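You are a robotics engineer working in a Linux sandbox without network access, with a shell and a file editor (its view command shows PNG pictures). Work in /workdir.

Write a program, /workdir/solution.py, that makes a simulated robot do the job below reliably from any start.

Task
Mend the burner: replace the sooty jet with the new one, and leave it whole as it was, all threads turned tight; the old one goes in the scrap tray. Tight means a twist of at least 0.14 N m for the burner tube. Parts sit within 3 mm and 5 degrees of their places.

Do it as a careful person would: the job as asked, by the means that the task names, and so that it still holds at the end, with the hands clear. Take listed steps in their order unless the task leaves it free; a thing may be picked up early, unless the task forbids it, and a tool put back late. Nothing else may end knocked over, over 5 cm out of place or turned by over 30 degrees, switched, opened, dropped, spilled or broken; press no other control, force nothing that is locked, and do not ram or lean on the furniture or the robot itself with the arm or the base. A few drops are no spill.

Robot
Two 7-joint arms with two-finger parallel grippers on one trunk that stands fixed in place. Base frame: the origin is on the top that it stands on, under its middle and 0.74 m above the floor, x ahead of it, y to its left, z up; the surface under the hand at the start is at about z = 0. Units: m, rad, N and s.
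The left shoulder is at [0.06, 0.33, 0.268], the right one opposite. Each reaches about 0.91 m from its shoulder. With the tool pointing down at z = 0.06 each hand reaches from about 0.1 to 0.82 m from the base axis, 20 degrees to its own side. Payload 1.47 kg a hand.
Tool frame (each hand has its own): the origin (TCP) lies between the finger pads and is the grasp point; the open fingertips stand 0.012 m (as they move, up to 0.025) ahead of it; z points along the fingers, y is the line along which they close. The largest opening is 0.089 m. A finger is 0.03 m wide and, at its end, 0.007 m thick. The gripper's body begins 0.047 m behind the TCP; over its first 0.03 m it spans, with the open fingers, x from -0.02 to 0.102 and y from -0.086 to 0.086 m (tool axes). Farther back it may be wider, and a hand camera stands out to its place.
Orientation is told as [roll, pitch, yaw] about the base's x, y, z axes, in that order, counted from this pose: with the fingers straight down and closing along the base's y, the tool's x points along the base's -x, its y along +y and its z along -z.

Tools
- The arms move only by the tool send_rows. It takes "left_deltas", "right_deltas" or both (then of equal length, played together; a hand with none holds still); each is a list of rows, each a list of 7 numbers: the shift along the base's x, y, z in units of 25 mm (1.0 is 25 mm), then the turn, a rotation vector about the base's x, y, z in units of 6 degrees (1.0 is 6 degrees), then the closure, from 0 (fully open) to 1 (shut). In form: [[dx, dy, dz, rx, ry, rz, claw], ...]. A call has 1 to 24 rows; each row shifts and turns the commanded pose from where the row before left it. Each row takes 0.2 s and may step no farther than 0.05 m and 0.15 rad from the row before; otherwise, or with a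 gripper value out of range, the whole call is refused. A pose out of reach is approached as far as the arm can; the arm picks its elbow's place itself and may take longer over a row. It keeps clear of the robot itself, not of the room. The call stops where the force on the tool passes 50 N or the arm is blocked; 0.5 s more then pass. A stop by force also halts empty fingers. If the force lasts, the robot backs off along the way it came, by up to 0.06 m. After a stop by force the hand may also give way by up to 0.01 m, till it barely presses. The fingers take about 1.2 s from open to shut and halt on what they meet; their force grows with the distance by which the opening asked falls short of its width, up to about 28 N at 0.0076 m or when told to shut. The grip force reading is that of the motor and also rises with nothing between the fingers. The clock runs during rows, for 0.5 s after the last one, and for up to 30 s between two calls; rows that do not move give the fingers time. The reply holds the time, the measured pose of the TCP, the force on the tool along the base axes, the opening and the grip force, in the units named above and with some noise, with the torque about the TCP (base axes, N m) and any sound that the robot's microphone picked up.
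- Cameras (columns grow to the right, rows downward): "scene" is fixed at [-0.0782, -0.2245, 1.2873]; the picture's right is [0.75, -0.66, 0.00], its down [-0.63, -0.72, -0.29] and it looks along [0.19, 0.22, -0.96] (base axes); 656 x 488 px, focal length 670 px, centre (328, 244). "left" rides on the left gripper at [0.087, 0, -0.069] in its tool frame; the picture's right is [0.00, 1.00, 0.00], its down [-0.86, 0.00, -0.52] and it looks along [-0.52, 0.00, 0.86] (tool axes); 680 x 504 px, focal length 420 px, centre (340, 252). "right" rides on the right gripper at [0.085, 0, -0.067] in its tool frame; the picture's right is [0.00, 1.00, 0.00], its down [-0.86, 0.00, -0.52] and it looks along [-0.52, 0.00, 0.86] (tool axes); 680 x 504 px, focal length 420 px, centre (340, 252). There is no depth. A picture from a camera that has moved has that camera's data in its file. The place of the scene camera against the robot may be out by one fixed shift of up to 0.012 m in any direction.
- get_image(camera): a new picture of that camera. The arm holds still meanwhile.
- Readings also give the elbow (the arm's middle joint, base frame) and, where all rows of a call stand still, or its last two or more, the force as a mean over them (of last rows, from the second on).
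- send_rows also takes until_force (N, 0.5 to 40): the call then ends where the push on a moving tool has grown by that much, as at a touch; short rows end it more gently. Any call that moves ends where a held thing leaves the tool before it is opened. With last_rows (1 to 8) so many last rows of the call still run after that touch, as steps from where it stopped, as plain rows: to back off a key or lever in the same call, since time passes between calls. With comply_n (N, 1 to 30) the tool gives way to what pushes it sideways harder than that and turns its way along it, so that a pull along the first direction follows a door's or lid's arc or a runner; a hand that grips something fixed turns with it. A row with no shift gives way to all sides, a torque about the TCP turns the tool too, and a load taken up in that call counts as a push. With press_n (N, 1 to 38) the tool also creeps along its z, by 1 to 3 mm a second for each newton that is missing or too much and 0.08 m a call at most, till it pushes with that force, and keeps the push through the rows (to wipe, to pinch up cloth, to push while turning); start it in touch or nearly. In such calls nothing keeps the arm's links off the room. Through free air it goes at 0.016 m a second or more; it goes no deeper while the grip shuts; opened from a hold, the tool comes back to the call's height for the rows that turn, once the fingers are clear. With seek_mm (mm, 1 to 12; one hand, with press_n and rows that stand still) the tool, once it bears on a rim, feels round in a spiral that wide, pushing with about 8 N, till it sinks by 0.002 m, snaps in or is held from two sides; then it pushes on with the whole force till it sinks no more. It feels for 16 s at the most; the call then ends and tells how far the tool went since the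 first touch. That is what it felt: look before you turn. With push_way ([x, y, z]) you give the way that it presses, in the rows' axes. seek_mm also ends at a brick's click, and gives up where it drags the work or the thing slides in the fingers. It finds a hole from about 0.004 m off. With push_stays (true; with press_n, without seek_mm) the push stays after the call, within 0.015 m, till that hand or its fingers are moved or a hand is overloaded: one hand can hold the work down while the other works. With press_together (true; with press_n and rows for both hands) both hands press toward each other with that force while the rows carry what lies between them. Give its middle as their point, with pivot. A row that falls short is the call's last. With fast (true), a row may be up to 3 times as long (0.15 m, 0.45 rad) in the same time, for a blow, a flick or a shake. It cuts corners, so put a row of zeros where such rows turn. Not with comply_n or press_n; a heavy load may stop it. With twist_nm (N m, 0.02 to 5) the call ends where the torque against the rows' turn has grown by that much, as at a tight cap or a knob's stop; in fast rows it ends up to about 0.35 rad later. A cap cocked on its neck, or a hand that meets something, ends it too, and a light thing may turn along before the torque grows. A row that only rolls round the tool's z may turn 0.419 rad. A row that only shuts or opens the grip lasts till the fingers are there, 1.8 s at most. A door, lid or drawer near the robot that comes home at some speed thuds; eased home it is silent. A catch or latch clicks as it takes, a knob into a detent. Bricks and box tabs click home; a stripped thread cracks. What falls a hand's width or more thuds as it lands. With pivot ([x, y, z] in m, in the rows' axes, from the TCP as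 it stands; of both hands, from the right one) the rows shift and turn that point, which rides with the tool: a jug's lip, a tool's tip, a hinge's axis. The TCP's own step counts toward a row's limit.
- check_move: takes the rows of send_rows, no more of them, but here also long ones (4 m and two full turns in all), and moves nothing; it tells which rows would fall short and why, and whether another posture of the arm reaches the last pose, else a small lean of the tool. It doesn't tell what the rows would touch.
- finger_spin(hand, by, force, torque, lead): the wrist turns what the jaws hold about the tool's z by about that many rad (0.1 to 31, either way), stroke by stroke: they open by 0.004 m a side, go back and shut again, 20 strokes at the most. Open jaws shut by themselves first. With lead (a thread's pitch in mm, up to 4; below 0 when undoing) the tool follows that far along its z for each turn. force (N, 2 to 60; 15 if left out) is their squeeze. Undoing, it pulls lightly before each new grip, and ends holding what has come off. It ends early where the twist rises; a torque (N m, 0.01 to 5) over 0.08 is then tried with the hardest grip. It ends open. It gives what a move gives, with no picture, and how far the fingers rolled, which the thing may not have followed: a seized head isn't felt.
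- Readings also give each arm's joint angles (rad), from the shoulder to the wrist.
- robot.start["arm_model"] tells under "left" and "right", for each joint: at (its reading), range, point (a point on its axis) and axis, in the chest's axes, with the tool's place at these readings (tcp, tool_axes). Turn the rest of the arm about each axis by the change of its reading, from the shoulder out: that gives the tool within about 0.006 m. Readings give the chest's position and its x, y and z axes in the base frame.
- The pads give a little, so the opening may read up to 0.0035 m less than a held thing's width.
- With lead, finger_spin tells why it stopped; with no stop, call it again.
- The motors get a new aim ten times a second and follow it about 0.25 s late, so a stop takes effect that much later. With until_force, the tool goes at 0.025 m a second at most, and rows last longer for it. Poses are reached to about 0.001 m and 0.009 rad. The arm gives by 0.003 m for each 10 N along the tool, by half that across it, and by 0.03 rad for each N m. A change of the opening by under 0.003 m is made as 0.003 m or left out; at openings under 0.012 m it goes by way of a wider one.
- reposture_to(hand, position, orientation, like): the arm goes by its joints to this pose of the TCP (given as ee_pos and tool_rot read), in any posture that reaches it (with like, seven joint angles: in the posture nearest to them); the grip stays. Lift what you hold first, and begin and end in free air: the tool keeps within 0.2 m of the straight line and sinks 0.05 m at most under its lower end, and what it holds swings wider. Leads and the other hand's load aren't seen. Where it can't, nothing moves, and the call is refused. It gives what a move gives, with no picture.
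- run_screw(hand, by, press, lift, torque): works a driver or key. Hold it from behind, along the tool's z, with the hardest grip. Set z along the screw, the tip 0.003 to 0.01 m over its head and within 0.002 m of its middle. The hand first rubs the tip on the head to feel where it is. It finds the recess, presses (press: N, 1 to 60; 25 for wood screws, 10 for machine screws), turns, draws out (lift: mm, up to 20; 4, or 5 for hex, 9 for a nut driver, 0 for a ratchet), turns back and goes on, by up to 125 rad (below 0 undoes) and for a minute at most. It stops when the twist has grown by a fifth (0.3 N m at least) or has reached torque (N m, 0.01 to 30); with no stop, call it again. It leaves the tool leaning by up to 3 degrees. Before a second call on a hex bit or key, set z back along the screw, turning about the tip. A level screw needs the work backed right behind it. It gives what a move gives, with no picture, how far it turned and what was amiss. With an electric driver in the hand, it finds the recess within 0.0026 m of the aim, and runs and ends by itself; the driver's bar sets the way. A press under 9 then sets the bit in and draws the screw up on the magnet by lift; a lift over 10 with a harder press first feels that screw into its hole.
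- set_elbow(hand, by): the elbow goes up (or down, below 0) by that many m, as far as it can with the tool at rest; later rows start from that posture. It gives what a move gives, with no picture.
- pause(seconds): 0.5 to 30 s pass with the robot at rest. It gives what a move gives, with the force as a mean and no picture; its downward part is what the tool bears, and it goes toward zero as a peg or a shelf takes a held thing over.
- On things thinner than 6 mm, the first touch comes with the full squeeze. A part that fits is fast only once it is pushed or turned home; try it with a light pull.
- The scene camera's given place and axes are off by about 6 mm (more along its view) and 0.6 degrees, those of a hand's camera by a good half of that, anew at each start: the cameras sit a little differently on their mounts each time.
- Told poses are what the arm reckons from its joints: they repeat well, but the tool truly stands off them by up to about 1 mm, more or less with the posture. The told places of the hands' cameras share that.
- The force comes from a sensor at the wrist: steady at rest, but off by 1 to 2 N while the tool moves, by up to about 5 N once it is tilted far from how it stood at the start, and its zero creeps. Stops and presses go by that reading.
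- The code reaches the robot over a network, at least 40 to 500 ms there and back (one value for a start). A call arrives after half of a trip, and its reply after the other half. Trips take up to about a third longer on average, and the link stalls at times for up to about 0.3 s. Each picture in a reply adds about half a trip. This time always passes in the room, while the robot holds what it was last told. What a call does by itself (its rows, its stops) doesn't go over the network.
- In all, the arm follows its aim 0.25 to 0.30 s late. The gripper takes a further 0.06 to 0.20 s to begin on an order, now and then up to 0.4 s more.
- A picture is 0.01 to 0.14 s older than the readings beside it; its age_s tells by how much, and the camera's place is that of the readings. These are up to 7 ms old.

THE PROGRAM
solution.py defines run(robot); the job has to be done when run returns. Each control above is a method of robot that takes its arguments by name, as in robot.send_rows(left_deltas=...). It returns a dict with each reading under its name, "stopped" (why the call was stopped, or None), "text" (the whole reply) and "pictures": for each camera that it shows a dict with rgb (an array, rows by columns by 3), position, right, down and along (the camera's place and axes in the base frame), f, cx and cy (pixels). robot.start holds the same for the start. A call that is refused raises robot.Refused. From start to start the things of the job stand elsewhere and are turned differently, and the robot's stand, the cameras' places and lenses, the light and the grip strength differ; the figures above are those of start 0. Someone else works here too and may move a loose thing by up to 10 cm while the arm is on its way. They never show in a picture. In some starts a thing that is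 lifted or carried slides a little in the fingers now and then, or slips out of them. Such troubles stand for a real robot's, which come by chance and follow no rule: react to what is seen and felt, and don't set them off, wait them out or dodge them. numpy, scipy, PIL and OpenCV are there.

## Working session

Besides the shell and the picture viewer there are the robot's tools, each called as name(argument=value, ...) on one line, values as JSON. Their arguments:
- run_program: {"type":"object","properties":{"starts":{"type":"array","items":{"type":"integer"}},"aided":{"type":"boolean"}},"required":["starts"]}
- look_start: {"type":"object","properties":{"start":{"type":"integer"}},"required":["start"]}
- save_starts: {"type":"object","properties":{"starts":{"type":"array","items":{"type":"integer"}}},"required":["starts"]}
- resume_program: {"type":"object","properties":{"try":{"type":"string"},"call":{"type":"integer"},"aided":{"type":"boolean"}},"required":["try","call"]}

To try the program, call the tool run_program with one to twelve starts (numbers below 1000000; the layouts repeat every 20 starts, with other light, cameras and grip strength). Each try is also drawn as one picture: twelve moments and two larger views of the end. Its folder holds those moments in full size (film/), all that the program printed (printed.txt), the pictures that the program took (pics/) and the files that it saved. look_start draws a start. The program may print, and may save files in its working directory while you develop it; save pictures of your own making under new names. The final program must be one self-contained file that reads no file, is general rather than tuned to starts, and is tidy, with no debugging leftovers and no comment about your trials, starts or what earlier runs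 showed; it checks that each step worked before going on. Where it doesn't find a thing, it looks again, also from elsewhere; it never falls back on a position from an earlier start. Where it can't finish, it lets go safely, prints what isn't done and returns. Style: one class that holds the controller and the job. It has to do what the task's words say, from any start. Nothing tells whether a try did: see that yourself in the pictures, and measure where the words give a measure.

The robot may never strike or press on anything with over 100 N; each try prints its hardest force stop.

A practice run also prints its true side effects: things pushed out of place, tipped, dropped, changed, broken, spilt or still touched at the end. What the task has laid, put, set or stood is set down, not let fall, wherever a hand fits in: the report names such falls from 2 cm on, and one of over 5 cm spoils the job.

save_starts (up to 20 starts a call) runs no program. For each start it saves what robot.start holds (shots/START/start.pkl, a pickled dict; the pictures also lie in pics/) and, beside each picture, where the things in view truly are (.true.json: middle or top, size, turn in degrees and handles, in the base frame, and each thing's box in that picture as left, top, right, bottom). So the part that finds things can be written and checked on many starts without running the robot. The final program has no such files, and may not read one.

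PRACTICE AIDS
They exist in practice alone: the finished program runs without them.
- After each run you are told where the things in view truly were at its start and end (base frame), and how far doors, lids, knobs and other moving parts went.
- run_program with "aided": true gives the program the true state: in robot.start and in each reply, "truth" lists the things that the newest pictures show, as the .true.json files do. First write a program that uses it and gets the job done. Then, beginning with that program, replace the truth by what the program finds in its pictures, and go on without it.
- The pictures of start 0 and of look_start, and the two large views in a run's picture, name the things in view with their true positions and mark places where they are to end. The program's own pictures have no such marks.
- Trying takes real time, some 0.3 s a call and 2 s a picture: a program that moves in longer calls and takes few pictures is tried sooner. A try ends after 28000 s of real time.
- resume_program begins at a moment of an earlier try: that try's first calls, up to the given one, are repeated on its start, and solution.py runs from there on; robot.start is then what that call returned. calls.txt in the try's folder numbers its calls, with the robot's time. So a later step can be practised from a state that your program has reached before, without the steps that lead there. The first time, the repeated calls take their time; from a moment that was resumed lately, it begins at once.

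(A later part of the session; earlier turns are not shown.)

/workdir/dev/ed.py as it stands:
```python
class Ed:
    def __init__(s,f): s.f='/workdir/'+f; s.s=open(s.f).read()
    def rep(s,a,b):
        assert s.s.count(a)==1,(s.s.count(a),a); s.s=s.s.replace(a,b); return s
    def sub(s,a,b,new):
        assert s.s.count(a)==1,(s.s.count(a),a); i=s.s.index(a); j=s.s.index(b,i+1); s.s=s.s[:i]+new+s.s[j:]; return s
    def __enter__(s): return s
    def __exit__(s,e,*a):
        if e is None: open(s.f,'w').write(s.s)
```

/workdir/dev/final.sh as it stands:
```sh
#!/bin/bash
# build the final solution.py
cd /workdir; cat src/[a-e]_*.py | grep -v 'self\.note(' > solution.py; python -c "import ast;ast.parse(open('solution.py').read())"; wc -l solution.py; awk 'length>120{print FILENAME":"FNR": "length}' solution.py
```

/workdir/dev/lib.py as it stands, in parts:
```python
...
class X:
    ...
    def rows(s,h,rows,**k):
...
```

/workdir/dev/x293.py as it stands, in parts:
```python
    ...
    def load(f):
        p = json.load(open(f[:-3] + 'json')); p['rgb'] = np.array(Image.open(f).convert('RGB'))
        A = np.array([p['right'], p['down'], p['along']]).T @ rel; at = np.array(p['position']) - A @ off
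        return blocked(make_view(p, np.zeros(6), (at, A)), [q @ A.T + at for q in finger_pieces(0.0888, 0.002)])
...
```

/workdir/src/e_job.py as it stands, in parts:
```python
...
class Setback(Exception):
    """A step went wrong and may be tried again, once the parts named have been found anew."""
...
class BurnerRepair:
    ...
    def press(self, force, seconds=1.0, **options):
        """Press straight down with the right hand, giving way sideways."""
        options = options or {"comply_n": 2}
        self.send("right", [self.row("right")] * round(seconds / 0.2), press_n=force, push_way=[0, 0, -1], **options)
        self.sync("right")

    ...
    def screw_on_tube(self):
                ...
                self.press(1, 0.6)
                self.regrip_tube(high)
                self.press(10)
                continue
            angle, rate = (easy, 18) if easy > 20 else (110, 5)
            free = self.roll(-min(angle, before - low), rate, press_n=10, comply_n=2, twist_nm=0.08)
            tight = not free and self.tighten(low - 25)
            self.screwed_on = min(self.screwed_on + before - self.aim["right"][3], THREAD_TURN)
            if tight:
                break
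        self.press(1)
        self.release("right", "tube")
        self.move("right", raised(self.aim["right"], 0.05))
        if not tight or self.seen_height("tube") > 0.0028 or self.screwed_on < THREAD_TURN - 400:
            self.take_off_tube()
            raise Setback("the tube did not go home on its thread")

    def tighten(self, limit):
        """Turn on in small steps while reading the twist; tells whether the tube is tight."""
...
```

View /workdir/pics/rr.png

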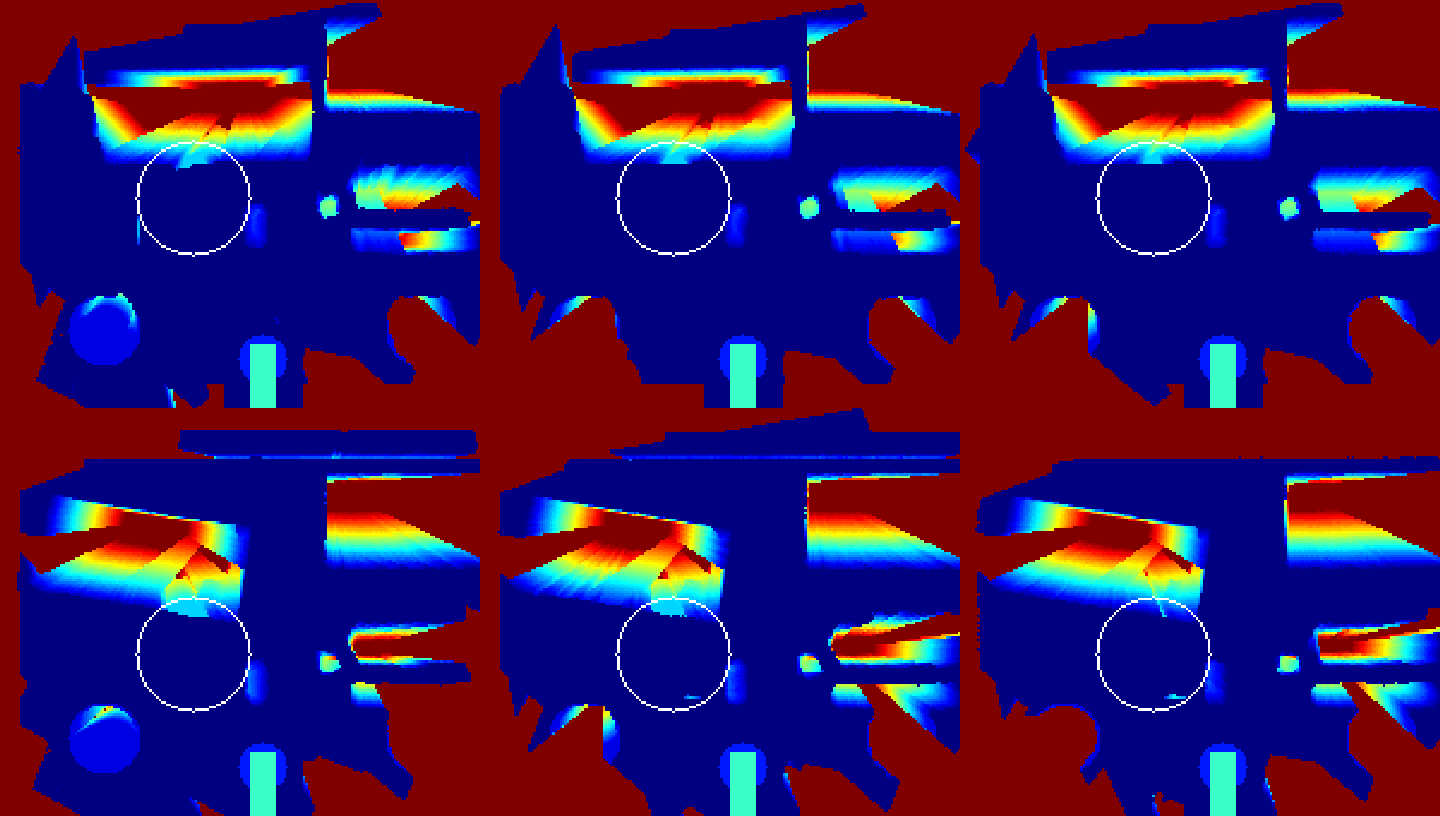

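```bash
cd /workdir; cat > /tmp/fix.py <<'EOF'
import sys; sys.path.insert(0,'dev')
from ed import Ed
with Ed('src/e_job.py') as e:
    e.rep('''            if tight:
                break
        self.press(1)
''','''            if tight:
                break
        twist = self.state["right_ft_torque"][2]
        self.press(1)
''')
    e.rep('''            raise Setback("the tube did not go home on its thread")
''','''            raise Setback("the tube did not go home on its thread")
        print(f"The tube is tightened with {twist:.2f} N m.")
''')
EOF
python /tmp/fix.py; dev/final.sh; cp solution.py dev/final_4.py
```

```text
1938 solution.py
```

run_program(starts=[308,309,310,311,312,313,314,315,316,317,318,326])

```text
start 308: the program ran to its end; ended at 492 s after 252 calls; force stops 0; side effects: none; picture: runs/091_start308/film.png
truly, at the start (base frame, m): wind shield middle [0.285, 0.045, 0.109], turned -90.0 degrees; new jet middle [0.239, -0.144, 0.006], turned -164.0 degrees; burner tube middle [0.285, 0.045, 0.104], turned -90.0 degrees; scrap tray top [0.215, 0.205, 0.004], turned -90.0 degrees; small gas can middle [0.265, -0.235, 0.07], turned -90.0 degrees; bench burner middle [0.285, 0.045, 0.038], turned -90.0 degrees; burner leaflet middle [0.567, 0.129, 0.133], turned -86.0 degrees; scrap tray middle [0.215, 0.205, 0.009], turned -90.0 degrees; thumbtack middle [0.195, -0.315, 0.016], turned -90.0 degrees; thumbtack middle [0.195, -0.355, 0.016], turned -90.0 degrees; refill leaflet middle [0.564, -0.445, 0.133], turned -90.0 degrees; thumbtack middle [0.195, -0.395, 0.016], turned -90.0 degrees
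truly, at the end (base frame, m): wind shield middle [0.284, 0.044, 0.109], turned -90.0 degrees; burner tube middle [0.283, 0.044, 0.104], turned 162.0 degrees; sooty jet middle [0.2, 0.218, 0.01], turned -149.0 degrees; scrap tray top [0.215, 0.206, 0.004], turned -90.0 degrees; bench burner middle [0.283, 0.044, 0.038], turned -90.0 degrees; scrap tray middle [0.215, 0.206, 0.009], turned -90.0 degrees; burner leaflet middle [0.567, 0.129, 0.133], turned -86.0 degrees; small gas can middle [0.265, -0.235, 0.07], turned -90.0 degrees
The tube is tightened with 0.26 N m.
The burner is mended.

start 309: the program ran to its end; ended at 505 s after 310 calls; force stops 0; side effects: none; picture: runs/091_start309/film.png
truly, at the start (base frame, m): wind shield middle [0.235, 0.145, 0.109], turned -90.0 degrees; new jet middle [0.208, 0.053, 0.006], turned -87.0 degrees; burner tube middle [0.235, 0.145, 0.104], turned -90.0 degrees; scrap tray top [0.105, 0.101, 0.004], turned 51.0 degrees; burner leaflet middle [0.477, 0.26, 0.133], turned -84.0 degrees; bench burner middle [0.235, 0.145, 0.038], turned -90.0 degrees; small gas can middle [0.215, -0.135, 0.07], turned -90.0 degrees; refill leaflet middle [0.514, -0.345, 0.133], turned -90.0 degrees
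truly, at the end (base frame, m): wind shield middle [0.234, 0.14, 0.109], turned -87.0 degrees; burner tube middle [0.234, 0.141, 0.104], turned 107.0 degrees; sooty jet middle [0.101, 0.127, 0.01], turned 40.0 degrees; scrap tray top [0.105, 0.101, 0.004], turned 51.0 degrees; bench burner middle [0.234, 0.141, 0.038], turned -87.0 degrees; scrap tray middle [0.105, 0.101, 0.009], turned 51.0 degrees; burner leaflet middle [0.477, 0.26, 0.133], turned -84.0 degrees; small gas can middle [0.215, -0.135, 0.07], turned -90.0 degrees
Setback: the shield slipped out of the fingers.
Setback: the shield slipped out of the fingers.
The tube is tightened with 0.25 N m.
The burner is mended.

start 310: the program ran to its end; ended at 504 s after 292 calls; force stops 0; side effects: none; picture: runs/091_start310/film.png
truly, at the start (base frame, m): wind shield middle [0.335, 0.095, 0.109], turned -90.0 degrees; new jet middle [0.387, -0.097, 0.006], turned -118.0 degrees; burner tube middle [0.335, 0.095, 0.104], turned -90.0 degrees; scrap tray top [0.208, 0.05, 0.004], turned -112.0 degrees; small gas can middle [0.315, -0.185, 0.07], turned -90.0 degrees; bench burner middle [0.335, 0.095, 0.038], turned -90.0 degrees; burner leaflet middle [0.567, 0.07, 0.133], turned -75.0 degrees; thumbtack middle [0.245, -0.265, 0.016], turned -90.0 degrees; thumbtack middle [0.245, -0.305, 0.016], turned -90.0 degrees; scrap tray middle [0.208, 0.05, 0.009], turned -112.0 degrees; thumbtack middle [0.245, -0.345, 0.016], turned -90.0 degrees; refill leaflet middle [0.614, -0.395, 0.133], turned -90.0 degrees
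truly, at the end (base frame, m): wind shield middle [0.331, 0.092, 0.109], turned -91.0 degrees; burner tube middle [0.331, 0.091, 0.104], turned 142.0 degrees; sooty jet middle [0.214, 0.076, 0.01], turned 15.0 degrees; scrap tray top [0.208, 0.05, 0.004], turned -112.0 degrees; bench burner middle [0.331, 0.091, 0.038], turned -87.0 degrees; burner leaflet middle [0.567, 0.07, 0.133], turned -75.0 degrees; scrap tray middle [0.208, 0.05, 0.009], turned -112.0 degrees; small gas can middle [0.315, -0.185, 0.07], turned -90.0 degrees
The tube is tightened with 0.26 N m.
Setback: the shield slipped out of the fingers.
The burner is mended.

start 311: the program ran to its end; ended at 422 s after 289 calls; force stops 0; side effects: none; picture: runs/091_start311/film.png
truly, at the start (base frame, m): wind shield middle [0.285, 0.045, 0.109], turned -90.0 degrees; new jet middle [0.19, 0.121, 0.006], turned -23.0 degrees; burner tube middle [0.285, 0.045, 0.104], turned -90.0 degrees; scrap tray top [0.215, 0.205, 0.004], turned -90.0 degrees; burner leaflet middle [0.531, 0.095, 0.133], turned -86.0 degrees; bench burner middle [0.285, 0.045, 0.038], turned -90.0 degrees; small gas can middle [0.265, -0.235, 0.07], turned -90.0 degrees; scrap tray middle [0.215, 0.205, 0.009], turned -90.0 degrees; thumbtack middle [0.195, -0.315, 0.016], turned -90.0 degrees
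truly, at the end (base frame, m): wind shield middle [0.283, 0.044, 0.109], turned 149.0 degrees; burner tube middle [0.283, 0.045, 0.104], turned 119.0 degrees; sooty jet middle [0.218, 0.201, 0.019], turned -91.0 degrees; scrap tray top [0.215, 0.206, 0.004], turned -90.0 degrees; bench burner middle [0.283, 0.045, 0.038], turned -88.0 degrees; burner leaflet middle [0.531, 0.095, 0.133], turned -86.0 degrees; scrap tray middle [0.215, 0.206, 0.009], turned -90.0 degrees; small gas can middle [0.265, -0.235, 0.07], turned -90.0 degrees
Setback: the tube slipped out of the fingers.
The tube is tightened with 0.31 N m.
The burner is mended.

start 312: the program ran to its end; ended at 513 s after 295 calls; force stops 0; side effects: none; picture: runs/091_start312/film.png
truly, at the start (base frame, m): wind shield middle [0.335, 0.095, 0.109], turned -90.0 degrees; new jet middle [0.237, 0.054, 0.006], turned 161.0 degrees; burner tube middle [0.335, 0.095, 0.104], turned -90.0 degrees; scrap tray top [0.265, 0.255, 0.004], turned -90.0 degrees; small gas can middle [0.315, -0.185, 0.07], turned -90.0 degrees; bench burner middle [0.335, 0.095, 0.038], turned -90.0 degrees; burner leaflet middle [0.523, 0.201, 0.133], turned -94.0 degrees; scrap tray middle [0.265, 0.255, 0.009], turned -90.0 degrees; thumbtack middle [0.245, -0.265, 0.016], turned -90.0 degrees; thumbtack middle [0.245, -0.305, 0.016], turned -90.0 degrees; thumbtack middle [0.245, -0.345, 0.016], turned -90.0 degrees
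truly, at the end (base frame, m): wind shield middle [0.332, 0.092, 0.109], turned -90.0 degrees; burner tube middle [0.332, 0.093, 0.104], turned 119.0 degrees; sooty jet middle [0.27, 0.279, 0.01], turned 12.0 degrees; scrap tray top [0.265, 0.255, 0.004], turned -90.0 degrees; bench burner middle [0.332, 0.093, 0.038], turned -92.0 degrees; burner leaflet middle [0.523, 0.201, 0.133], turned -94.0 degrees; scrap tray middle [0.265, 0.255, 0.009], turned -90.0 degrees; small gas can middle [0.315, -0.185, 0.07], turned -90.0 degrees
The tube is tightened with 0.25 N m.
The burner is mended.

start 313: the program ran to its end; ended at 445 s after 261 calls; force stops 0; side effects: none; picture: runs/091_start313/film.png
truly, at the start (base frame, m): wind shield middle [0.235, 0.145, 0.109], turned -90.0 degrees; new jet middle [0.274, -0.005, 0.006], turned 81.0 degrees; burner tube middle [0.235, 0.145, 0.104], turned -90.0 degrees; burner leaflet middle [0.433, 0.249, 0.133], turned -100.0 degrees; bench burner middle [0.235, 0.145, 0.038], turned -90.0 degrees; small gas can middle [0.215, -0.135, 0.07], turned -90.0 degrees; refill leaflet middle [0.514, -0.345, 0.133], turned -90.0 degrees
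truly, at the end (base frame, m): wind shield middle [0.233, 0.142, 0.109], turned -90.0 degrees; burner tube middle [0.233, 0.141, 0.104], turned 145.0 degrees; sooty jet middle [0.073, 0.104, 0.01], turned 68.0 degrees; bench burner middle [0.233, 0.141, 0.038], turned -91.0 degrees; burner leaflet middle [0.433, 0.249, 0.133], turned -100.0 degrees; scrap tray middle [0.091, 0.091, 0.009], turned 80.0 degrees; small gas can middle [0.215, -0.135, 0.07], turned -90.0 degrees
The tube is tightened with 0.25 N m.
The burner is mended.

start 314: the program ran to its end; ended at 377 s after 256 calls; force stops 0; side effects: none; picture: runs/091_start314/film.png
truly, at the start (base frame, m): wind shield middle [0.335, 0.095, 0.109], turned -90.0 degrees; new jet middle [0.119, -0.002, 0.006], turned 72.0 degrees; burner tube middle [0.335, 0.095, 0.104], turned -90.0 degrees; scrap tray top [0.265, 0.255, 0.004], turned -90.0 degrees; small gas can middle [0.315, -0.185, 0.07], turned -90.0 degrees; burner leaflet middle [0.572, 0.075, 0.133], turned -106.0 degrees; bench burner middle [0.335, 0.095, 0.038], turned -90.0 degrees; scrap tray middle [0.265, 0.255, 0.009], turned -90.0 degrees; thumbtack middle [0.245, -0.265, 0.016], turned -90.0 degrees; thumbtack middle [0.245, -0.345, 0.016], turned -90.0 degrees
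truly, at the end (base frame, m): wind shield middle [0.331, 0.092, 0.109], turned -86.0 degrees; burner tube middle [0.331, 0.092, 0.104], turned 148.0 degrees; sooty jet middle [0.243, 0.265, 0.01], turned -121.0 degrees; scrap tray top [0.265, 0.256, 0.004], turned -90.0 degrees; bench burner middle [0.331, 0.092, 0.038], turned -90.0 degrees; burner leaflet middle [0.572, 0.075, 0.133], turned -106.0 degrees; scrap tray middle [0.265, 0.256, 0.009], turned -90.0 degrees; small gas can middle [0.315, -0.185, 0.07], turned -90.0 degrees
The tube is tightened with 0.26 N m.
The burner is mended.

start 315: the program ran to its end; ended at 496 s after 334 calls; force stops 0; side effects: none; picture: runs/091_start315/film.png
truly, at the start (base frame, m): wind shield middle [0.335, 0.145, 0.109], turned -90.0 degrees; new jet middle [0.299, 0.23, 0.006], turned -76.0 degrees; burner tube middle [0.335, 0.145, 0.104], turned -90.0 degrees; scrap tray top [0.265, 0.305, 0.004], turned -90.0 degrees; burner leaflet middle [0.579, 0.108, 0.133], turned -92.0 degrees; bench burner middle [0.335, 0.145, 0.038], turned -90.0 degrees; small gas can middle [0.315, -0.135, 0.07], turned -90.0 degrees
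truly, at the end (base frame, m): wind shield middle [0.331, 0.141, 0.109], turned -92.0 degrees; burner tube middle [0.33, 0.142, 0.104], turned 100.0 degrees; sooty jet middle [0.263, 0.305, 0.019], turned -60.0 degrees; scrap tray top [0.265, 0.305, 0.004], turned -90.0 degrees; bench burner middle [0.33, 0.142, 0.038], turned -90.0 degrees; burner leaflet middle [0.579, 0.108, 0.133], turned -92.0 degrees; scrap tray middle [0.265, 0.305, 0.009], turned -90.0 degrees; small gas can middle [0.315, -0.135, 0.07], turned -90.0 degrees
Setback: the new jet cannot be brought over the burner.
The tube is tightened with 0.27 N m.
The burner is mended.

start 316: the program ran to its end; ended at 362 s after 256 calls; force stops 0; side effects: none; picture: runs/091_start316/film.png
truly, at the start (base frame, m): wind shield middle [0.335, 0.145, 0.109], turned -90.0 degrees; new jet middle [0.221, -0.048, 0.006], turned -104.0 degrees; burner tube middle [0.335, 0.145, 0.104], turned -90.0 degrees; scrap tray top [0.265, 0.305, 0.004], turned -90.0 degrees; burner leaflet middle [0.616, 0.111, 0.133], turned -90.0 degrees; bench burner middle [0.335, 0.145, 0.038], turned -90.0 degrees; small gas can middle [0.315, -0.135, 0.07], turned -90.0 degrees; scrap tray middle [0.265, 0.305, 0.009], turned -90.0 degrees
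truly, at the end (base frame, m): wind shield middle [0.333, 0.143, 0.109], turned -90.0 degrees; burner tube middle [0.334, 0.144, 0.104], turned 100.0 degrees; sooty jet middle [0.264, 0.306, 0.019], turned -89.0 degrees; scrap tray top [0.265, 0.305, 0.004], turned -90.0 degrees; bench burner middle [0.334, 0.144, 0.038], turned -90.0 degrees; scrap tray middle [0.265, 0.305, 0.009], turned -90.0 degrees; burner leaflet middle [0.616, 0.111, 0.133], turned -90.0 degrees; small gas can middle [0.315, -0.135, 0.07], turned -90.0 degrees
The tube is tightened with 0.25 N m.
The burner is mended.

start 317: the program ran to its end; ended at 438 s after 307 calls; force stops 0; side effects: none; picture: runs/091_start317/film.png
truly, at the start (base frame, m): wind shield middle [0.285, 0.045, 0.109], turned -90.0 degrees; new jet middle [0.229, -0.159, 0.006], turned -23.0 degrees; burner tube middle [0.285, 0.045, 0.104], turned -90.0 degrees; scrap tray top [0.215, 0.205, 0.004], turned -90.0 degrees; burner leaflet middle [0.497, 0.166, 0.133], turned -93.0 degrees; small gas can middle [0.265, -0.235, 0.07], turned -90.0 degrees; bench burner middle [0.285, 0.045, 0.038], turned -90.0 degrees; scrap tray middle [0.215, 0.205, 0.009], turned -90.0 degrees
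truly, at the end (base frame, m): wind shield middle [0.286, 0.045, 0.109], turned -90.0 degrees; burner tube middle [0.285, 0.045, 0.104], turned 93.0 degrees; sooty jet middle [0.217, 0.204, 0.019], turned -90.0 degrees; scrap tray top [0.215, 0.205, 0.004], turned -90.0 degrees; bench burner middle [0.285, 0.045, 0.038], turned -90.0 degrees; burner leaflet middle [0.497, 0.166, 0.133], turned -93.0 degrees; scrap tray middle [0.215, 0.205, 0.009], turned -90.0 degrees; small gas can middle [0.265, -0.235, 0.07], turned -90.0 degrees
Setback: the fingers met something on the way down to the new jet.
The tube is tightened with 0.32 N m.
The burner is mended.

start 318: the program ran to its end; ended at 462 s after 310 calls; force stops 0; side effects: none; picture: runs/091_start318/film.png
truly, at the start (base frame, m): wind shield middle [0.285, 0.045, 0.109], turned -90.0 degrees; new jet middle [0.369, 0.012, 0.006], turned -11.0 degrees; burner tube middle [0.285, 0.045, 0.104], turned -90.0 degrees; scrap tray top [0.215, 0.205, 0.004], turned -90.0 degrees; burner leaflet middle [0.504, 0.003, 0.133], turned -91.0 degrees; bench burner middle [0.285, 0.045, 0.038], turned -90.0 degrees; small gas can middle [0.265, -0.235, 0.07], turned -90.0 degrees; scrap tray middle [0.215, 0.205, 0.009], turned -90.0 degrees
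truly, at the end (base frame, m): wind shield middle [0.282, 0.043, 0.109], turned -89.0 degrees; burner tube middle [0.282, 0.042, 0.104], turned 84.0 degrees; sooty jet middle [0.216, 0.226, 0.01], turned -14.0 degrees; scrap tray top [0.215, 0.206, 0.004], turned -90.0 degrees; bench burner middle [0.282, 0.042, 0.038], turned -91.0 degrees; burner leaflet middle [0.504, 0.003, 0.133], turned -91.0 degrees; scrap tray middle [0.215, 0.206, 0.009], turned -90.0 degrees; small gas can middle [0.265, -0.235, 0.07], turned -90.0 degrees
Setback: the fingers met something on the way down to the new jet.
The tube is tightened with 0.26 N m.
The burner is mended.

start 326: the program ran to its end; ended at 598 s after 400 calls; force stops 0; side effects: none; picture: runs/091_start326/film.png
truly, at the start (base frame, m): wind shield middle [0.335, 0.145, 0.109], turned -90.0 degrees; new jet middle [0.066, 0.158, 0.006], turned 38.0 degrees; burner tube middle [0.335, 0.145, 0.104], turned -90.0 degrees; scrap tray top [0.265, 0.305, 0.004], turned -90.0 degrees; burner leaflet middle [0.509, 0.117, 0.133], turned -89.0 degrees; bench burner middle [0.335, 0.145, 0.038], turned -90.0 degrees; scrap tray middle [0.265, 0.305, 0.009], turned -90.0 degrees
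truly, at the end (base frame, m): wind shield middle [0.334, 0.144, 0.109], turned 29.0 degrees; burner tube middle [0.335, 0.144, 0.104], turned -176.0 degrees; sooty jet middle [0.266, 0.306, 0.019], turned -90.0 degrees; scrap tray top [0.265, 0.305, 0.004], turned -90.0 degrees; burner leaflet middle [0.509, 0.117, 0.133], turned -89.0 degrees; bench burner middle [0.335, 0.144, 0.038], turned -90.0 degrees; scrap tray middle [0.265, 0.305, 0.009], turned -90.0 degrees; small gas can middle [0.315, -0.135, 0.07], turned -90.0 degrees
The tube is tightened with 0.25 N m.
Setback: the shield slipped out of the fingers.
The burner is mended.
```

```bash
cd /workdir; cmp solution.py dev/final_4.py && cmp solution.py runs/091_start308/solution.py && echo same; ls runs/091_start308/pics | head -6; ls runs/091_start308/pics | wc -l; cat $(ls runs/091_start308/pics/*right.json | tail -1); echo; grep -n -i -E "open\(|pickle|truth|\bnote\b|todo|debug|start [0-9]" solution.py
```

```text
same
000_left.json
000_left.png
000_right.json
000_right.png
000_scene.json
000_scene.png
84
{"position": [0.1965, 0.0445, 0.2765], "right": [0.0048, 1.0, 0.0004], "down": [0.8553, -0.0043, 0.5182], "along": [0.5182, -0.0021, -0.8553], "f": 420.0, "cx": 340.0, "cy": 252.0, "age_s": 0.046}
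214:def in_the_open(pose):
994:        leaving, arriving = crossing(start, in_the_open(start)), crossing(in_the_open(goal), goal)
1131:        """Check that a part still is about where it was, and note its exact pose."""
1189:        """Note where shield and tube stand now, if they are set aside: a falling part may have pushed them."""
1483:        place = (in_the_open(start)[:2] + PARKED[hand][:2]) / 2
1552:        """Note that a hand will have to be low at this pose later on, so that nothing is left there."""
```

```bash
cd /workdir; cat > dev/strip.py <<'EOF'
import sys,glob,json,cv2,numpy as np
run=sys.argv[1]; B=eval(sys.argv[2]); rows=[]
for s,(x,y) in B.items():
    r=[]
    for f in sorted(glob.glob(f'runs/{run}_start{s}/pics/*_right.json')):
        c=json.load(open(f)); d=np.array([x,y,0.085])-c['position']; z=d@c['along']
        if not 0.05<z<0.33: continue
        u,v=c['cx']+c['f']*(d@c['right'])/z, c['cy']+c['f']*(d@c['down'])/z
        if not(0<u<680 and 0<v<504): continue
        h=int(0.03*c['f']/z); im=cv2.copyMakeBorder(cv2.imread(f[:-4]+'png'),h,h,h,h,0)[int(v):int(v)+2*h,int(u):int(u)+2*h]
        r.append(cv2.resize(np.clip(im*1.3,0,255).astype(np.uint8),(84,84),interpolation=3))
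    r=([np.zeros((84,84,3),np.uint8)]*18+r)[-18:]; row=np.hstack(r); cv2.putText(row,str(s),(2,14),0,.5,(0,255,255),1); rows.append(row)
cv2.imwrite('pics/strip.png',np.vstack(rows))
EOF
python dev/strip.py 091 "{308:(.283,.044),309:(.234,.141),310:(.331,.091),311:(.283,.045),312:(.332,.093),313:(.233,.141),314:(.331,.092),315:(.33,.142),316:(.334,.144),317:(.285,.045),318:(.282,.042),326:(.335,.144)}"
```

```text
(no output)
```

View /workdir/pics/strip.png

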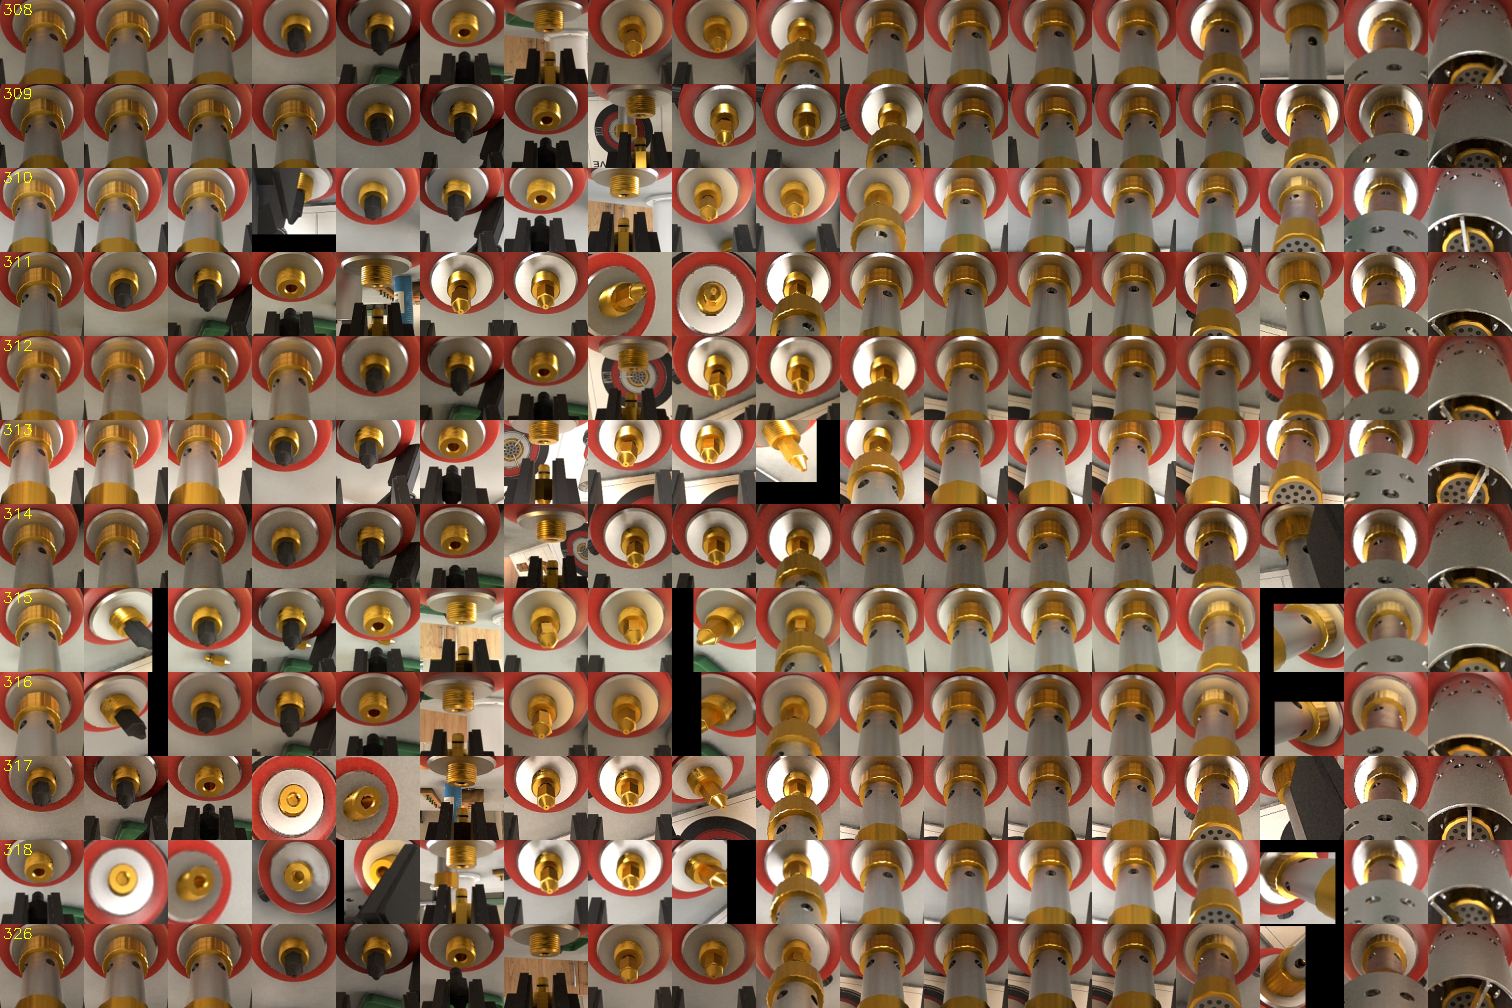

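run_program(starts=[319,320,321,322,323,324,325,327])

```text
start 319: the program ran to its end; ended at 391 s after 278 calls; force stops 0; side effects: none; picture: runs/092_start319/film.png
truly, at the start (base frame, m): wind shield middle [0.285, 0.045, 0.109], turned -90.0 degrees; new jet middle [0.331, -0.112, 0.006], turned -135.0 degrees; burner tube middle [0.285, 0.045, 0.104], turned -90.0 degrees; scrap tray top [0.215, 0.205, 0.004], turned -90.0 degrees; burner leaflet middle [0.566, 0.137, 0.133], turned -89.0 degrees; small gas can middle [0.265, -0.235, 0.07], turned -90.0 degrees; bench burner middle [0.285, 0.045, 0.038], turned -90.0 degrees; scrap tray middle [0.215, 0.205, 0.009], turned -90.0 degrees
truly, at the end (base frame, m): wind shield middle [0.28, 0.041, 0.109], turned -91.0 degrees; burner tube middle [0.28, 0.042, 0.104], turned 160.0 degrees; sooty jet middle [0.217, 0.204, 0.019], turned -89.0 degrees; scrap tray top [0.215, 0.205, 0.004], turned -90.0 degrees; bench burner middle [0.28, 0.042, 0.038], turned -88.0 degrees; scrap tray middle [0.215, 0.205, 0.009], turned -90.0 degrees; burner leaflet middle [0.566, 0.137, 0.133], turned -89.0 degrees; small gas can middle [0.265, -0.235, 0.07], turned -90.0 degrees
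The tube is tightened with 0.40 N m.
The burner is mended.

start 320: the program ran to its end; ended at 386 s after 273 calls; force stops 0; side effects: none; picture: runs/092_start320/film.png
truly, at the start (base frame, m): wind shield middle [0.285, 0.045, 0.109], turned -90.0 degrees; new jet middle [0.113, -0.131, 0.006], turned -45.0 degrees; burner tube middle [0.285, 0.045, 0.104], turned -90.0 degrees; scrap tray top [0.215, 0.205, 0.004], turned -90.0 degrees; small gas can middle [0.265, -0.235, 0.07], turned -90.0 degrees; bench burner middle [0.285, 0.045, 0.038], turned -90.0 degrees; burner leaflet middle [0.538, 0.105, 0.133], turned -84.0 degrees; scrap tray middle [0.215, 0.205, 0.009], turned -90.0 degrees; thumbtack middle [0.195, -0.315, 0.016], turned -90.0 degrees; thumbtack middle [0.195, -0.355, 0.016], turned -90.0 degrees; thumbtack middle [0.195, -0.395, 0.016], turned -90.0 degrees; refill leaflet middle [0.564, -0.445, 0.133], turned -90.0 degrees
truly, at the end (base frame, m): wind shield middle [0.286, 0.043, 0.109], turned -89.0 degrees; burner tube middle [0.285, 0.043, 0.104], turned 118.0 degrees; sooty jet middle [0.2, 0.224, 0.01], turned -86.0 degrees; scrap tray top [0.215, 0.205, 0.004], turned -90.0 degrees; bench burner middle [0.285, 0.043, 0.038], turned -89.0 degrees; burner leaflet middle [0.538, 0.105, 0.133], turned -84.0 degrees; scrap tray middle [0.215, 0.205, 0.009], turned -90.0 degrees; small gas can middle [0.265, -0.235, 0.07], turned -90.0 degrees
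The tube is tightened with 0.25 N m.
The burner is mended.

start 321: the program ran to its end; ended at 502 s after 301 calls; force stops 0; side effects: none; picture: runs/092_start321/film.png
truly, at the start (base frame, m): wind shield middle [0.335, 0.045, 0.109], turned -90.0 degrees; new jet middle [0.343, -0.051, 0.006], turned -127.0 degrees; burner tube middle [0.335, 0.045, 0.104], turned -90.0 degrees; scrap tray top [0.265, 0.205, 0.004], turned -90.0 degrees; small gas can middle [0.315, -0.235, 0.07], turned -90.0 degrees; burner leaflet middle [0.574, 0.03, 0.133], turned -101.0 degrees; bench burner middle [0.335, 0.045, 0.038], turned -90.0 degrees; scrap tray middle [0.265, 0.205, 0.009], turned -90.0 degrees; thumbtack middle [0.245, -0.315, 0.016], turned -90.0 degrees
truly, at the end (base frame, m): wind shield middle [0.331, 0.044, 0.109], turned -93.0 degrees; new jet middle [0.331, 0.044, 0.082], turned 114.0 degrees; burner tube middle [0.332, 0.044, 0.104], turned 71.0 degrees; sooty jet middle [0.24, 0.211, 0.01], turned 65.0 degrees; scrap tray top [0.265, 0.205, 0.004], turned -90.0 degrees; bench burner middle [0.332, 0.044, 0.038], turned -91.0 degrees; burner leaflet middle [0.574, 0.03, 0.133], turned -101.0 degrees; scrap tray middle [0.265, 0.205, 0.009], turned -90.0 degrees; small gas can middle [0.315, -0.235, 0.07], turned -90.0 degrees
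The tube is tightened with 0.25 N m.
The burner is mended.

start 322: the program ran to its end; ended at 423 s after 277 calls; force stops 0; side effects: none; picture: runs/092_start322/film.png
truly, at the start (base frame, m): wind shield middle [0.235, 0.095, 0.109], turned -90.0 degrees; new jet middle [0.245, 0.173, 0.006], turned 110.0 degrees; burner tube middle [0.235, 0.095, 0.104], turned -90.0 degrees; scrap tray top [0.165, 0.255, 0.004], turned -90.0 degrees; burner leaflet middle [0.487, 0.201, 0.133], turned -95.0 degrees; bench burner middle [0.235, 0.095, 0.038], turned -90.0 degrees; scrap tray middle [0.165, 0.255, 0.009], turned -90.0 degrees
truly, at the end (base frame, m): wind shield middle [0.232, 0.092, 0.109], turned -88.0 degrees; burner tube middle [0.232, 0.092, 0.104], turned 95.0 degrees; sooty jet middle [0.188, 0.25, 0.01], turned -71.0 degrees; scrap tray top [0.165, 0.255, 0.004], turned -90.0 degrees; bench burner middle [0.232, 0.092, 0.038], turned -88.0 degrees; burner leaflet middle [0.487, 0.201, 0.133], turned -95.0 degrees; scrap tray middle [0.165, 0.255, 0.009], turned -90.0 degrees; small gas can middle [0.215, -0.185, 0.07], turned -90.0 degrees
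The tube is tightened with 0.25 N m.
The burner is mended.

start 323: the program ran to its end; ended at 393 s after 275 calls; force stops 0; side effects: none; picture: runs/092_start323/film.png
truly, at the start (base frame, m): wind shield middle [0.285, 0.045, 0.109], turned -90.0 degrees; new jet middle [0.33, -0.106, 0.006], turned 105.0 degrees; burner tube middle [0.285, 0.045, 0.104], turned -90.0 degrees; scrap tray top [0.215, 0.205, 0.004], turned -90.0 degrees; burner leaflet middle [0.495, 0.092, 0.133], turned -86.0 degrees; small gas can middle [0.265, -0.235, 0.07], turned -90.0 degrees; bench burner middle [0.285, 0.045, 0.038], turned -90.0 degrees; scrap tray middle [0.215, 0.205, 0.009], turned -90.0 degrees; thumbtack middle [0.195, -0.315, 0.016], turned -90.0 degrees; thumbtack middle [0.195, -0.355, 0.016], turned -90.0 degrees
truly, at the end (base frame, m): wind shield middle [0.283, 0.036, 0.109], turned -92.0 degrees; new jet middle [0.283, 0.036, 0.081], turned -66.0 degrees; burner tube middle [0.283, 0.036, 0.104], turned 118.0 degrees; sooty jet middle [0.208, 0.224, 0.01], turned -140.0 degrees; scrap tray top [0.215, 0.205, 0.004], turned -90.0 degrees; bench burner middle [0.283, 0.036, 0.038], turned -96.0 degrees; burner leaflet middle [0.495, 0.092, 0.133], turned -86.0 degrees; scrap tray middle [0.215, 0.205, 0.009], turned -90.0 degrees; small gas can middle [0.265, -0.235, 0.07], turned -90.0 degrees
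The tube is tightened with 0.31 N m.
The burner is mended.

start 324: the program ran to its end; ended at 429 s after 275 calls; force stops 0; side effects: none; picture: runs/092_start324/film.png
truly, at the start (base frame, m): wind shield middle [0.285, 0.045, 0.109], turned -90.0 degrees; new jet middle [0.079, -0.051, 0.006], turned -153.0 degrees; burner tube middle [0.285, 0.045, 0.104], turned -90.0 degrees; scrap tray top [0.215, 0.205, 0.004], turned -90.0 degrees; burner leaflet middle [0.53, 0.017, 0.133], turned -85.0 degrees; bench burner middle [0.285, 0.045, 0.038], turned -90.0 degrees; small gas can middle [0.265, -0.235, 0.07], turned -90.0 degrees; scrap tray middle [0.215, 0.205, 0.009], turned -90.0 degrees
truly, at the end (base frame, m): wind shield middle [0.284, 0.041, 0.109], turned -89.0 degrees; burner tube middle [0.285, 0.041, 0.104], turned 148.0 degrees; sooty jet middle [0.192, 0.213, 0.01], turned -130.0 degrees; scrap tray top [0.215, 0.206, 0.004], turned -90.0 degrees; bench burner middle [0.285, 0.041, 0.038], turned -90.0 degrees; burner leaflet middle [0.53, 0.017, 0.133], turned -85.0 degrees; scrap tray middle [0.215, 0.206, 0.009], turned -90.0 degrees; small gas can middle [0.265, -0.235, 0.07], turned -90.0 degrees
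The tube is tightened with 0.25 N m.
The burner is mended.

start 325: the program ran to its end; ended at 404 s after 257 calls; force stops 0; side effects: none; picture: runs/092_start325/film.png
truly, at the start (base frame, m): wind shield middle [0.335, 0.045, 0.109], turned -90.0 degrees; new jet middle [0.366, -0.157, 0.006], turned 160.0 degrees; burner tube middle [0.335, 0.045, 0.104], turned -90.0 degrees; scrap tray top [0.21, -0.001, 0.004], turned 19.0 degrees; small gas can middle [0.315, -0.235, 0.07], turned -90.0 degrees; bench burner middle [0.335, 0.045, 0.038], turned -90.0 degrees; burner leaflet middle [0.583, 0.115, 0.133], turned -81.0 degrees; scrap tray middle [0.21, -0.001, 0.009], turned 19.0 degrees; thumbtack middle [0.245, -0.315, 0.016], turned -90.0 degrees; thumbtack middle [0.245, -0.355, 0.016], turned -90.0 degrees
truly, at the end (base frame, m): wind shield middle [0.333, 0.04, 0.109], turned -88.0 degrees; new jet middle [0.332, 0.041, 0.081], turned -16.0 degrees; burner tube middle [0.332, 0.041, 0.104], turned 163.0 degrees; sooty jet middle [0.219, 0.021, 0.01], turned 6.0 degrees; scrap tray top [0.21, -0.001, 0.004], turned 19.0 degrees; bench burner middle [0.332, 0.041, 0.038], turned -86.0 degrees; scrap tray middle [0.21, -0.001, 0.009], turned 19.0 degrees; burner leaflet middle [0.583, 0.115, 0.133], turned -81.0 degrees; small gas can middle [0.315, -0.235, 0.07], turned -90.0 degrees
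The tube is tightened with 0.26 N m.
The burner is mended.

start 327: the program ran to its end; ended at 552 s after 343 calls; force stops 7, the hardest at 77 N; side effects: none; picture: runs/092_start327/film.png
truly, at the start (base frame, m): wind shield middle [0.335, 0.145, 0.109], turned -90.0 degrees; new jet middle [0.083, 0.141, 0.006], turned 170.0 degrees; burner tube middle [0.335, 0.145, 0.104], turned -90.0 degrees; scrap tray top [0.265, 0.305, 0.004], turned -90.0 degrees; burner leaflet middle [0.561, 0.114, 0.133], turned -90.0 degrees; bench burner middle [0.335, 0.145, 0.038], turned -90.0 degrees; small gas can middle [0.315, -0.135, 0.07], turned -90.0 degrees; scrap tray middle [0.265, 0.305, 0.009], turned -90.0 degrees
truly, at the end (base frame, m): wind shield middle [0.157, 0.038, 0.028], turned -57.0 degrees; new jet middle [0.335, 0.144, 0.081], turned -90.0 degrees; burner tube middle [0.189, -0.07, 0.016], turned 30.0 degrees; sooty jet middle [0.265, 0.305, 0.019], turned -89.0 degrees; scrap tray top [0.265, 0.305, 0.004], turned -90.0 degrees; small gas can middle [0.315, -0.135, 0.07], turned -90.0 degrees; thumbtack middle [0.245, -0.215, 0.016], turned -90.0 degrees; thumbtack middle [0.245, -0.255, 0.016], turned -90.0 degrees; bench burner middle [0.335, 0.144, 0.038], turned -90.0 degrees; thumbtack middle [0.245, -0.295, 0.016], turned -90.0 degrees; scrap tray middle [0.265, 0.305, 0.009], turned -90.0 degrees; middling adapter nozzle middle [0.245, -0.34, 0.02], turned -90.0 degrees
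Setback: the tube slipped out of the fingers.
Setback: the right hand did not get where it was sent.
Setback: the right hand did not get where it was sent.
Setback: the right hand did not get where it was sent.
Setback: the right hand did not get where it was sent.
Setback: the right hand did not get where it was sent.
Setback: the right hand did not get where it was sent.
Setback: the right hand did not get where it was sent.
Setback: the tube is not where it was.
Setback: the right hand did not get where it was sent.
Setback: the right hand did not get where it was sent.
Setback: the tube is not where it was.
Setback: the fingers met something on the way down to the tube.
Not done: screw the burner tube on tight; put the wind shield back.
```

View /workdir/runs/092_start327/film.png

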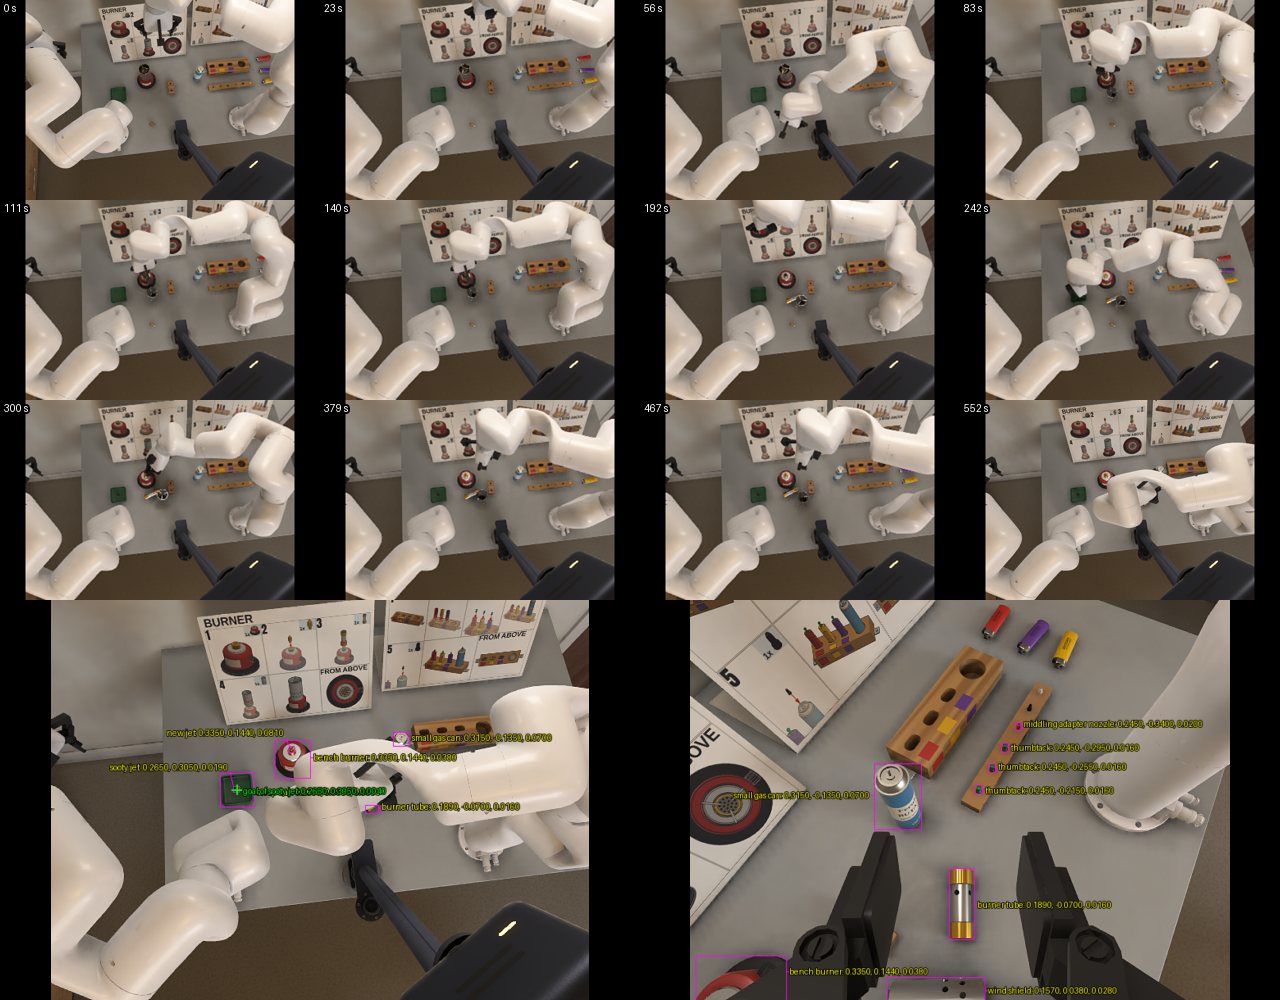

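```bash
cd /workdir; ls runs/092_start327/film; ls runs/092_start327/pics | grep png | tail -40 | tr '\n' ' '; echo; sed -n '185,343p' runs/092_start327/calls.txt | awk '{printf "%s:%s:%s ", $1,$2,substr($4,1,5); for(i=5;i<=NF;i++) printf "%s ", $i} END{print ""}'
```

```text
00_0s.png
01_23s.png
02_56s.png
03_83s.png
04_111s.png
05_140s.png
06_192s.png
07_242s.png
08_300s.png
09_379s.png
10_467s.png
11_552s.png
141_right.png 143_right.png 147_right.png 151_right.png 159_right.png 165_right.png 177_right.png 181_right.png 189_right.png 192_right.png 208_right.png 213_right.png 222_right.png 237_right.png 247_right.png 299_right.png 304_right.png 306_right.png 308_right.png 310_right.png 312_right.png 314_right.png 316_right.png 319_right.png 322_right.png 326_right.png 336_right.png 340_right.png 342_right.png 344_right.png 346_right.png 349_right.png 351_right.png 353_right.png 355_right.png 359_right.png 362_right.png 367_right.png 379_right.png 383_right.png 
185:283.6:send_ 186:284.1:check 187:289.8:send_ 188:291.3:send_ 189:292.2:send_ 190:292.3:get_i 191:293.3:send_ 192:294.6:send_ 193:296.2:send_ 194:298.3:send_ 195:300.0:send_ 196:301.2:send_ 197:302.8:send_ 198:304.9:send_ 199:306.5:send_ 200:307.8:send_ 201:308.7:send_ 202:308.9:check 203:311.2:send_ 204:311.4:get_i 205:312.3:send_ 206:314.0:send_ 207:315.5:send_ 208:317.8:send_ 209:320.1:send_ 210:321.7:send_ 211:323.1:send_ 212:324.2:send_ 213:324.3:get_i 214:325.7:send_ 215:326.6:send_ 216:329.3:send_ 217:330.3:send_ 218:331.4:check 219:334.1:send_ 220:334.2:check 221:338.8:send_ 222:339.9:check 223:343.0:send_ 224:343.1:check 225:345.8:send_ 226:347.8:repos 227:351.5:send_ 228:352.7:check 229:355.8:send_ 230:355.9:check 231:358.5:send_ 232:360.7:repos 233:364.3:send_ 234:365.5:check 235:368.4:send_ 236:368.8:check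 237:371.5:send_ 238:373.6:repos 239:377.3:send_ 240:378.6:check 241:381.7:send_ 242:381.8:check 243:384.4:send_ 244:386.6:repos 245:390.3:send_ 246:391.2:check 247:394.3:send_ 248:394.4:check 249:397.1:send_ 250:399.4:repos 251:403.0:send_ 252:404.1:check 253:407.1:send_ 254:407.2:check 255:409.7:send_ 256:411.9:repos 257:415.5:send_ 258:416.9:check 259:419.4:send_ 260:420.3:send_ 261:420.4:get_i 262:420.7:check 263:424.1:send_ 264:425.8:send_ 265:425.9:get_i 266:427.9:send_ 267:428.0:get_i 268:430.1:send_ 269:430.2:get_i 270:432.4:send_ 271:432.5:get_i 272:434.9:send_ 273:435.0:get_i 274:438.3:send_ 275:438.4:get_i 276:441.1:send_ 277:441.3:get_i 278:443.1:send_ 279:443.2:get_i 280:450.1:check 281:452.8:send_ 282:453.0:get_i 283:453.4:check 284:456.5:send_ 285:457.4:send_ 286:457.6:get_i 287:459.7:check 288:461.5:send_ 289:461.6:check 290:466.4:send_ 291:467.2:send_ 292:469.7:check 293:474.5:send_ 294:476.1:send_ 295:476.3:get_i 296:476.6:check 297:480.3:send_ 298:482.0:send_ 299:482.1:get_i 300:484.7:send_ 301:484.8:get_i 302:486.6:send_ 303:486.8:get_i 304:489.2:send_ 305:489.3:get_i 306:492.1:send_ 307:492.2:get_i 308:494.6:send_ 309:494.8:get_i 310:497.6:send_ 311:497.7:get_i 312:499.8:send_ 313:499.9:get_i 314:506.4:check 315:510.6:send_ 316:511.6:send_ 317:511.7:get_i 318:512.2:check 319:516.2:send_ 320:516.3:get_i 321:518.6:check 322:521.4:send_ 323:523.1:send_ 324:523.2:get_i 325:524.3:send_ 326:526.6:send_ 327:528.0:send_ 328:531.5:check 329:531.8:check 330:532.1:check 331:535.8:send_ 332:536.6:send_ 333:539.4:send_ 334:540.7:send_ 335:541.8:send_ 336:541.9:get_i 337:542.3:check 338:546.3:send_ 339:546.5:get_i 340:547.5:send_ 341:549.6:send_ 342:549.7:check 343:552.0:send_ 
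```

```bash
cd /workdir; cat > solution.py <<'EOF'
def run(robot):
    print(robot.start["text"])
    robot.get_image(camera="scene"); robot.get_image(camera="right")
EOF
```

```text
(no output)
```

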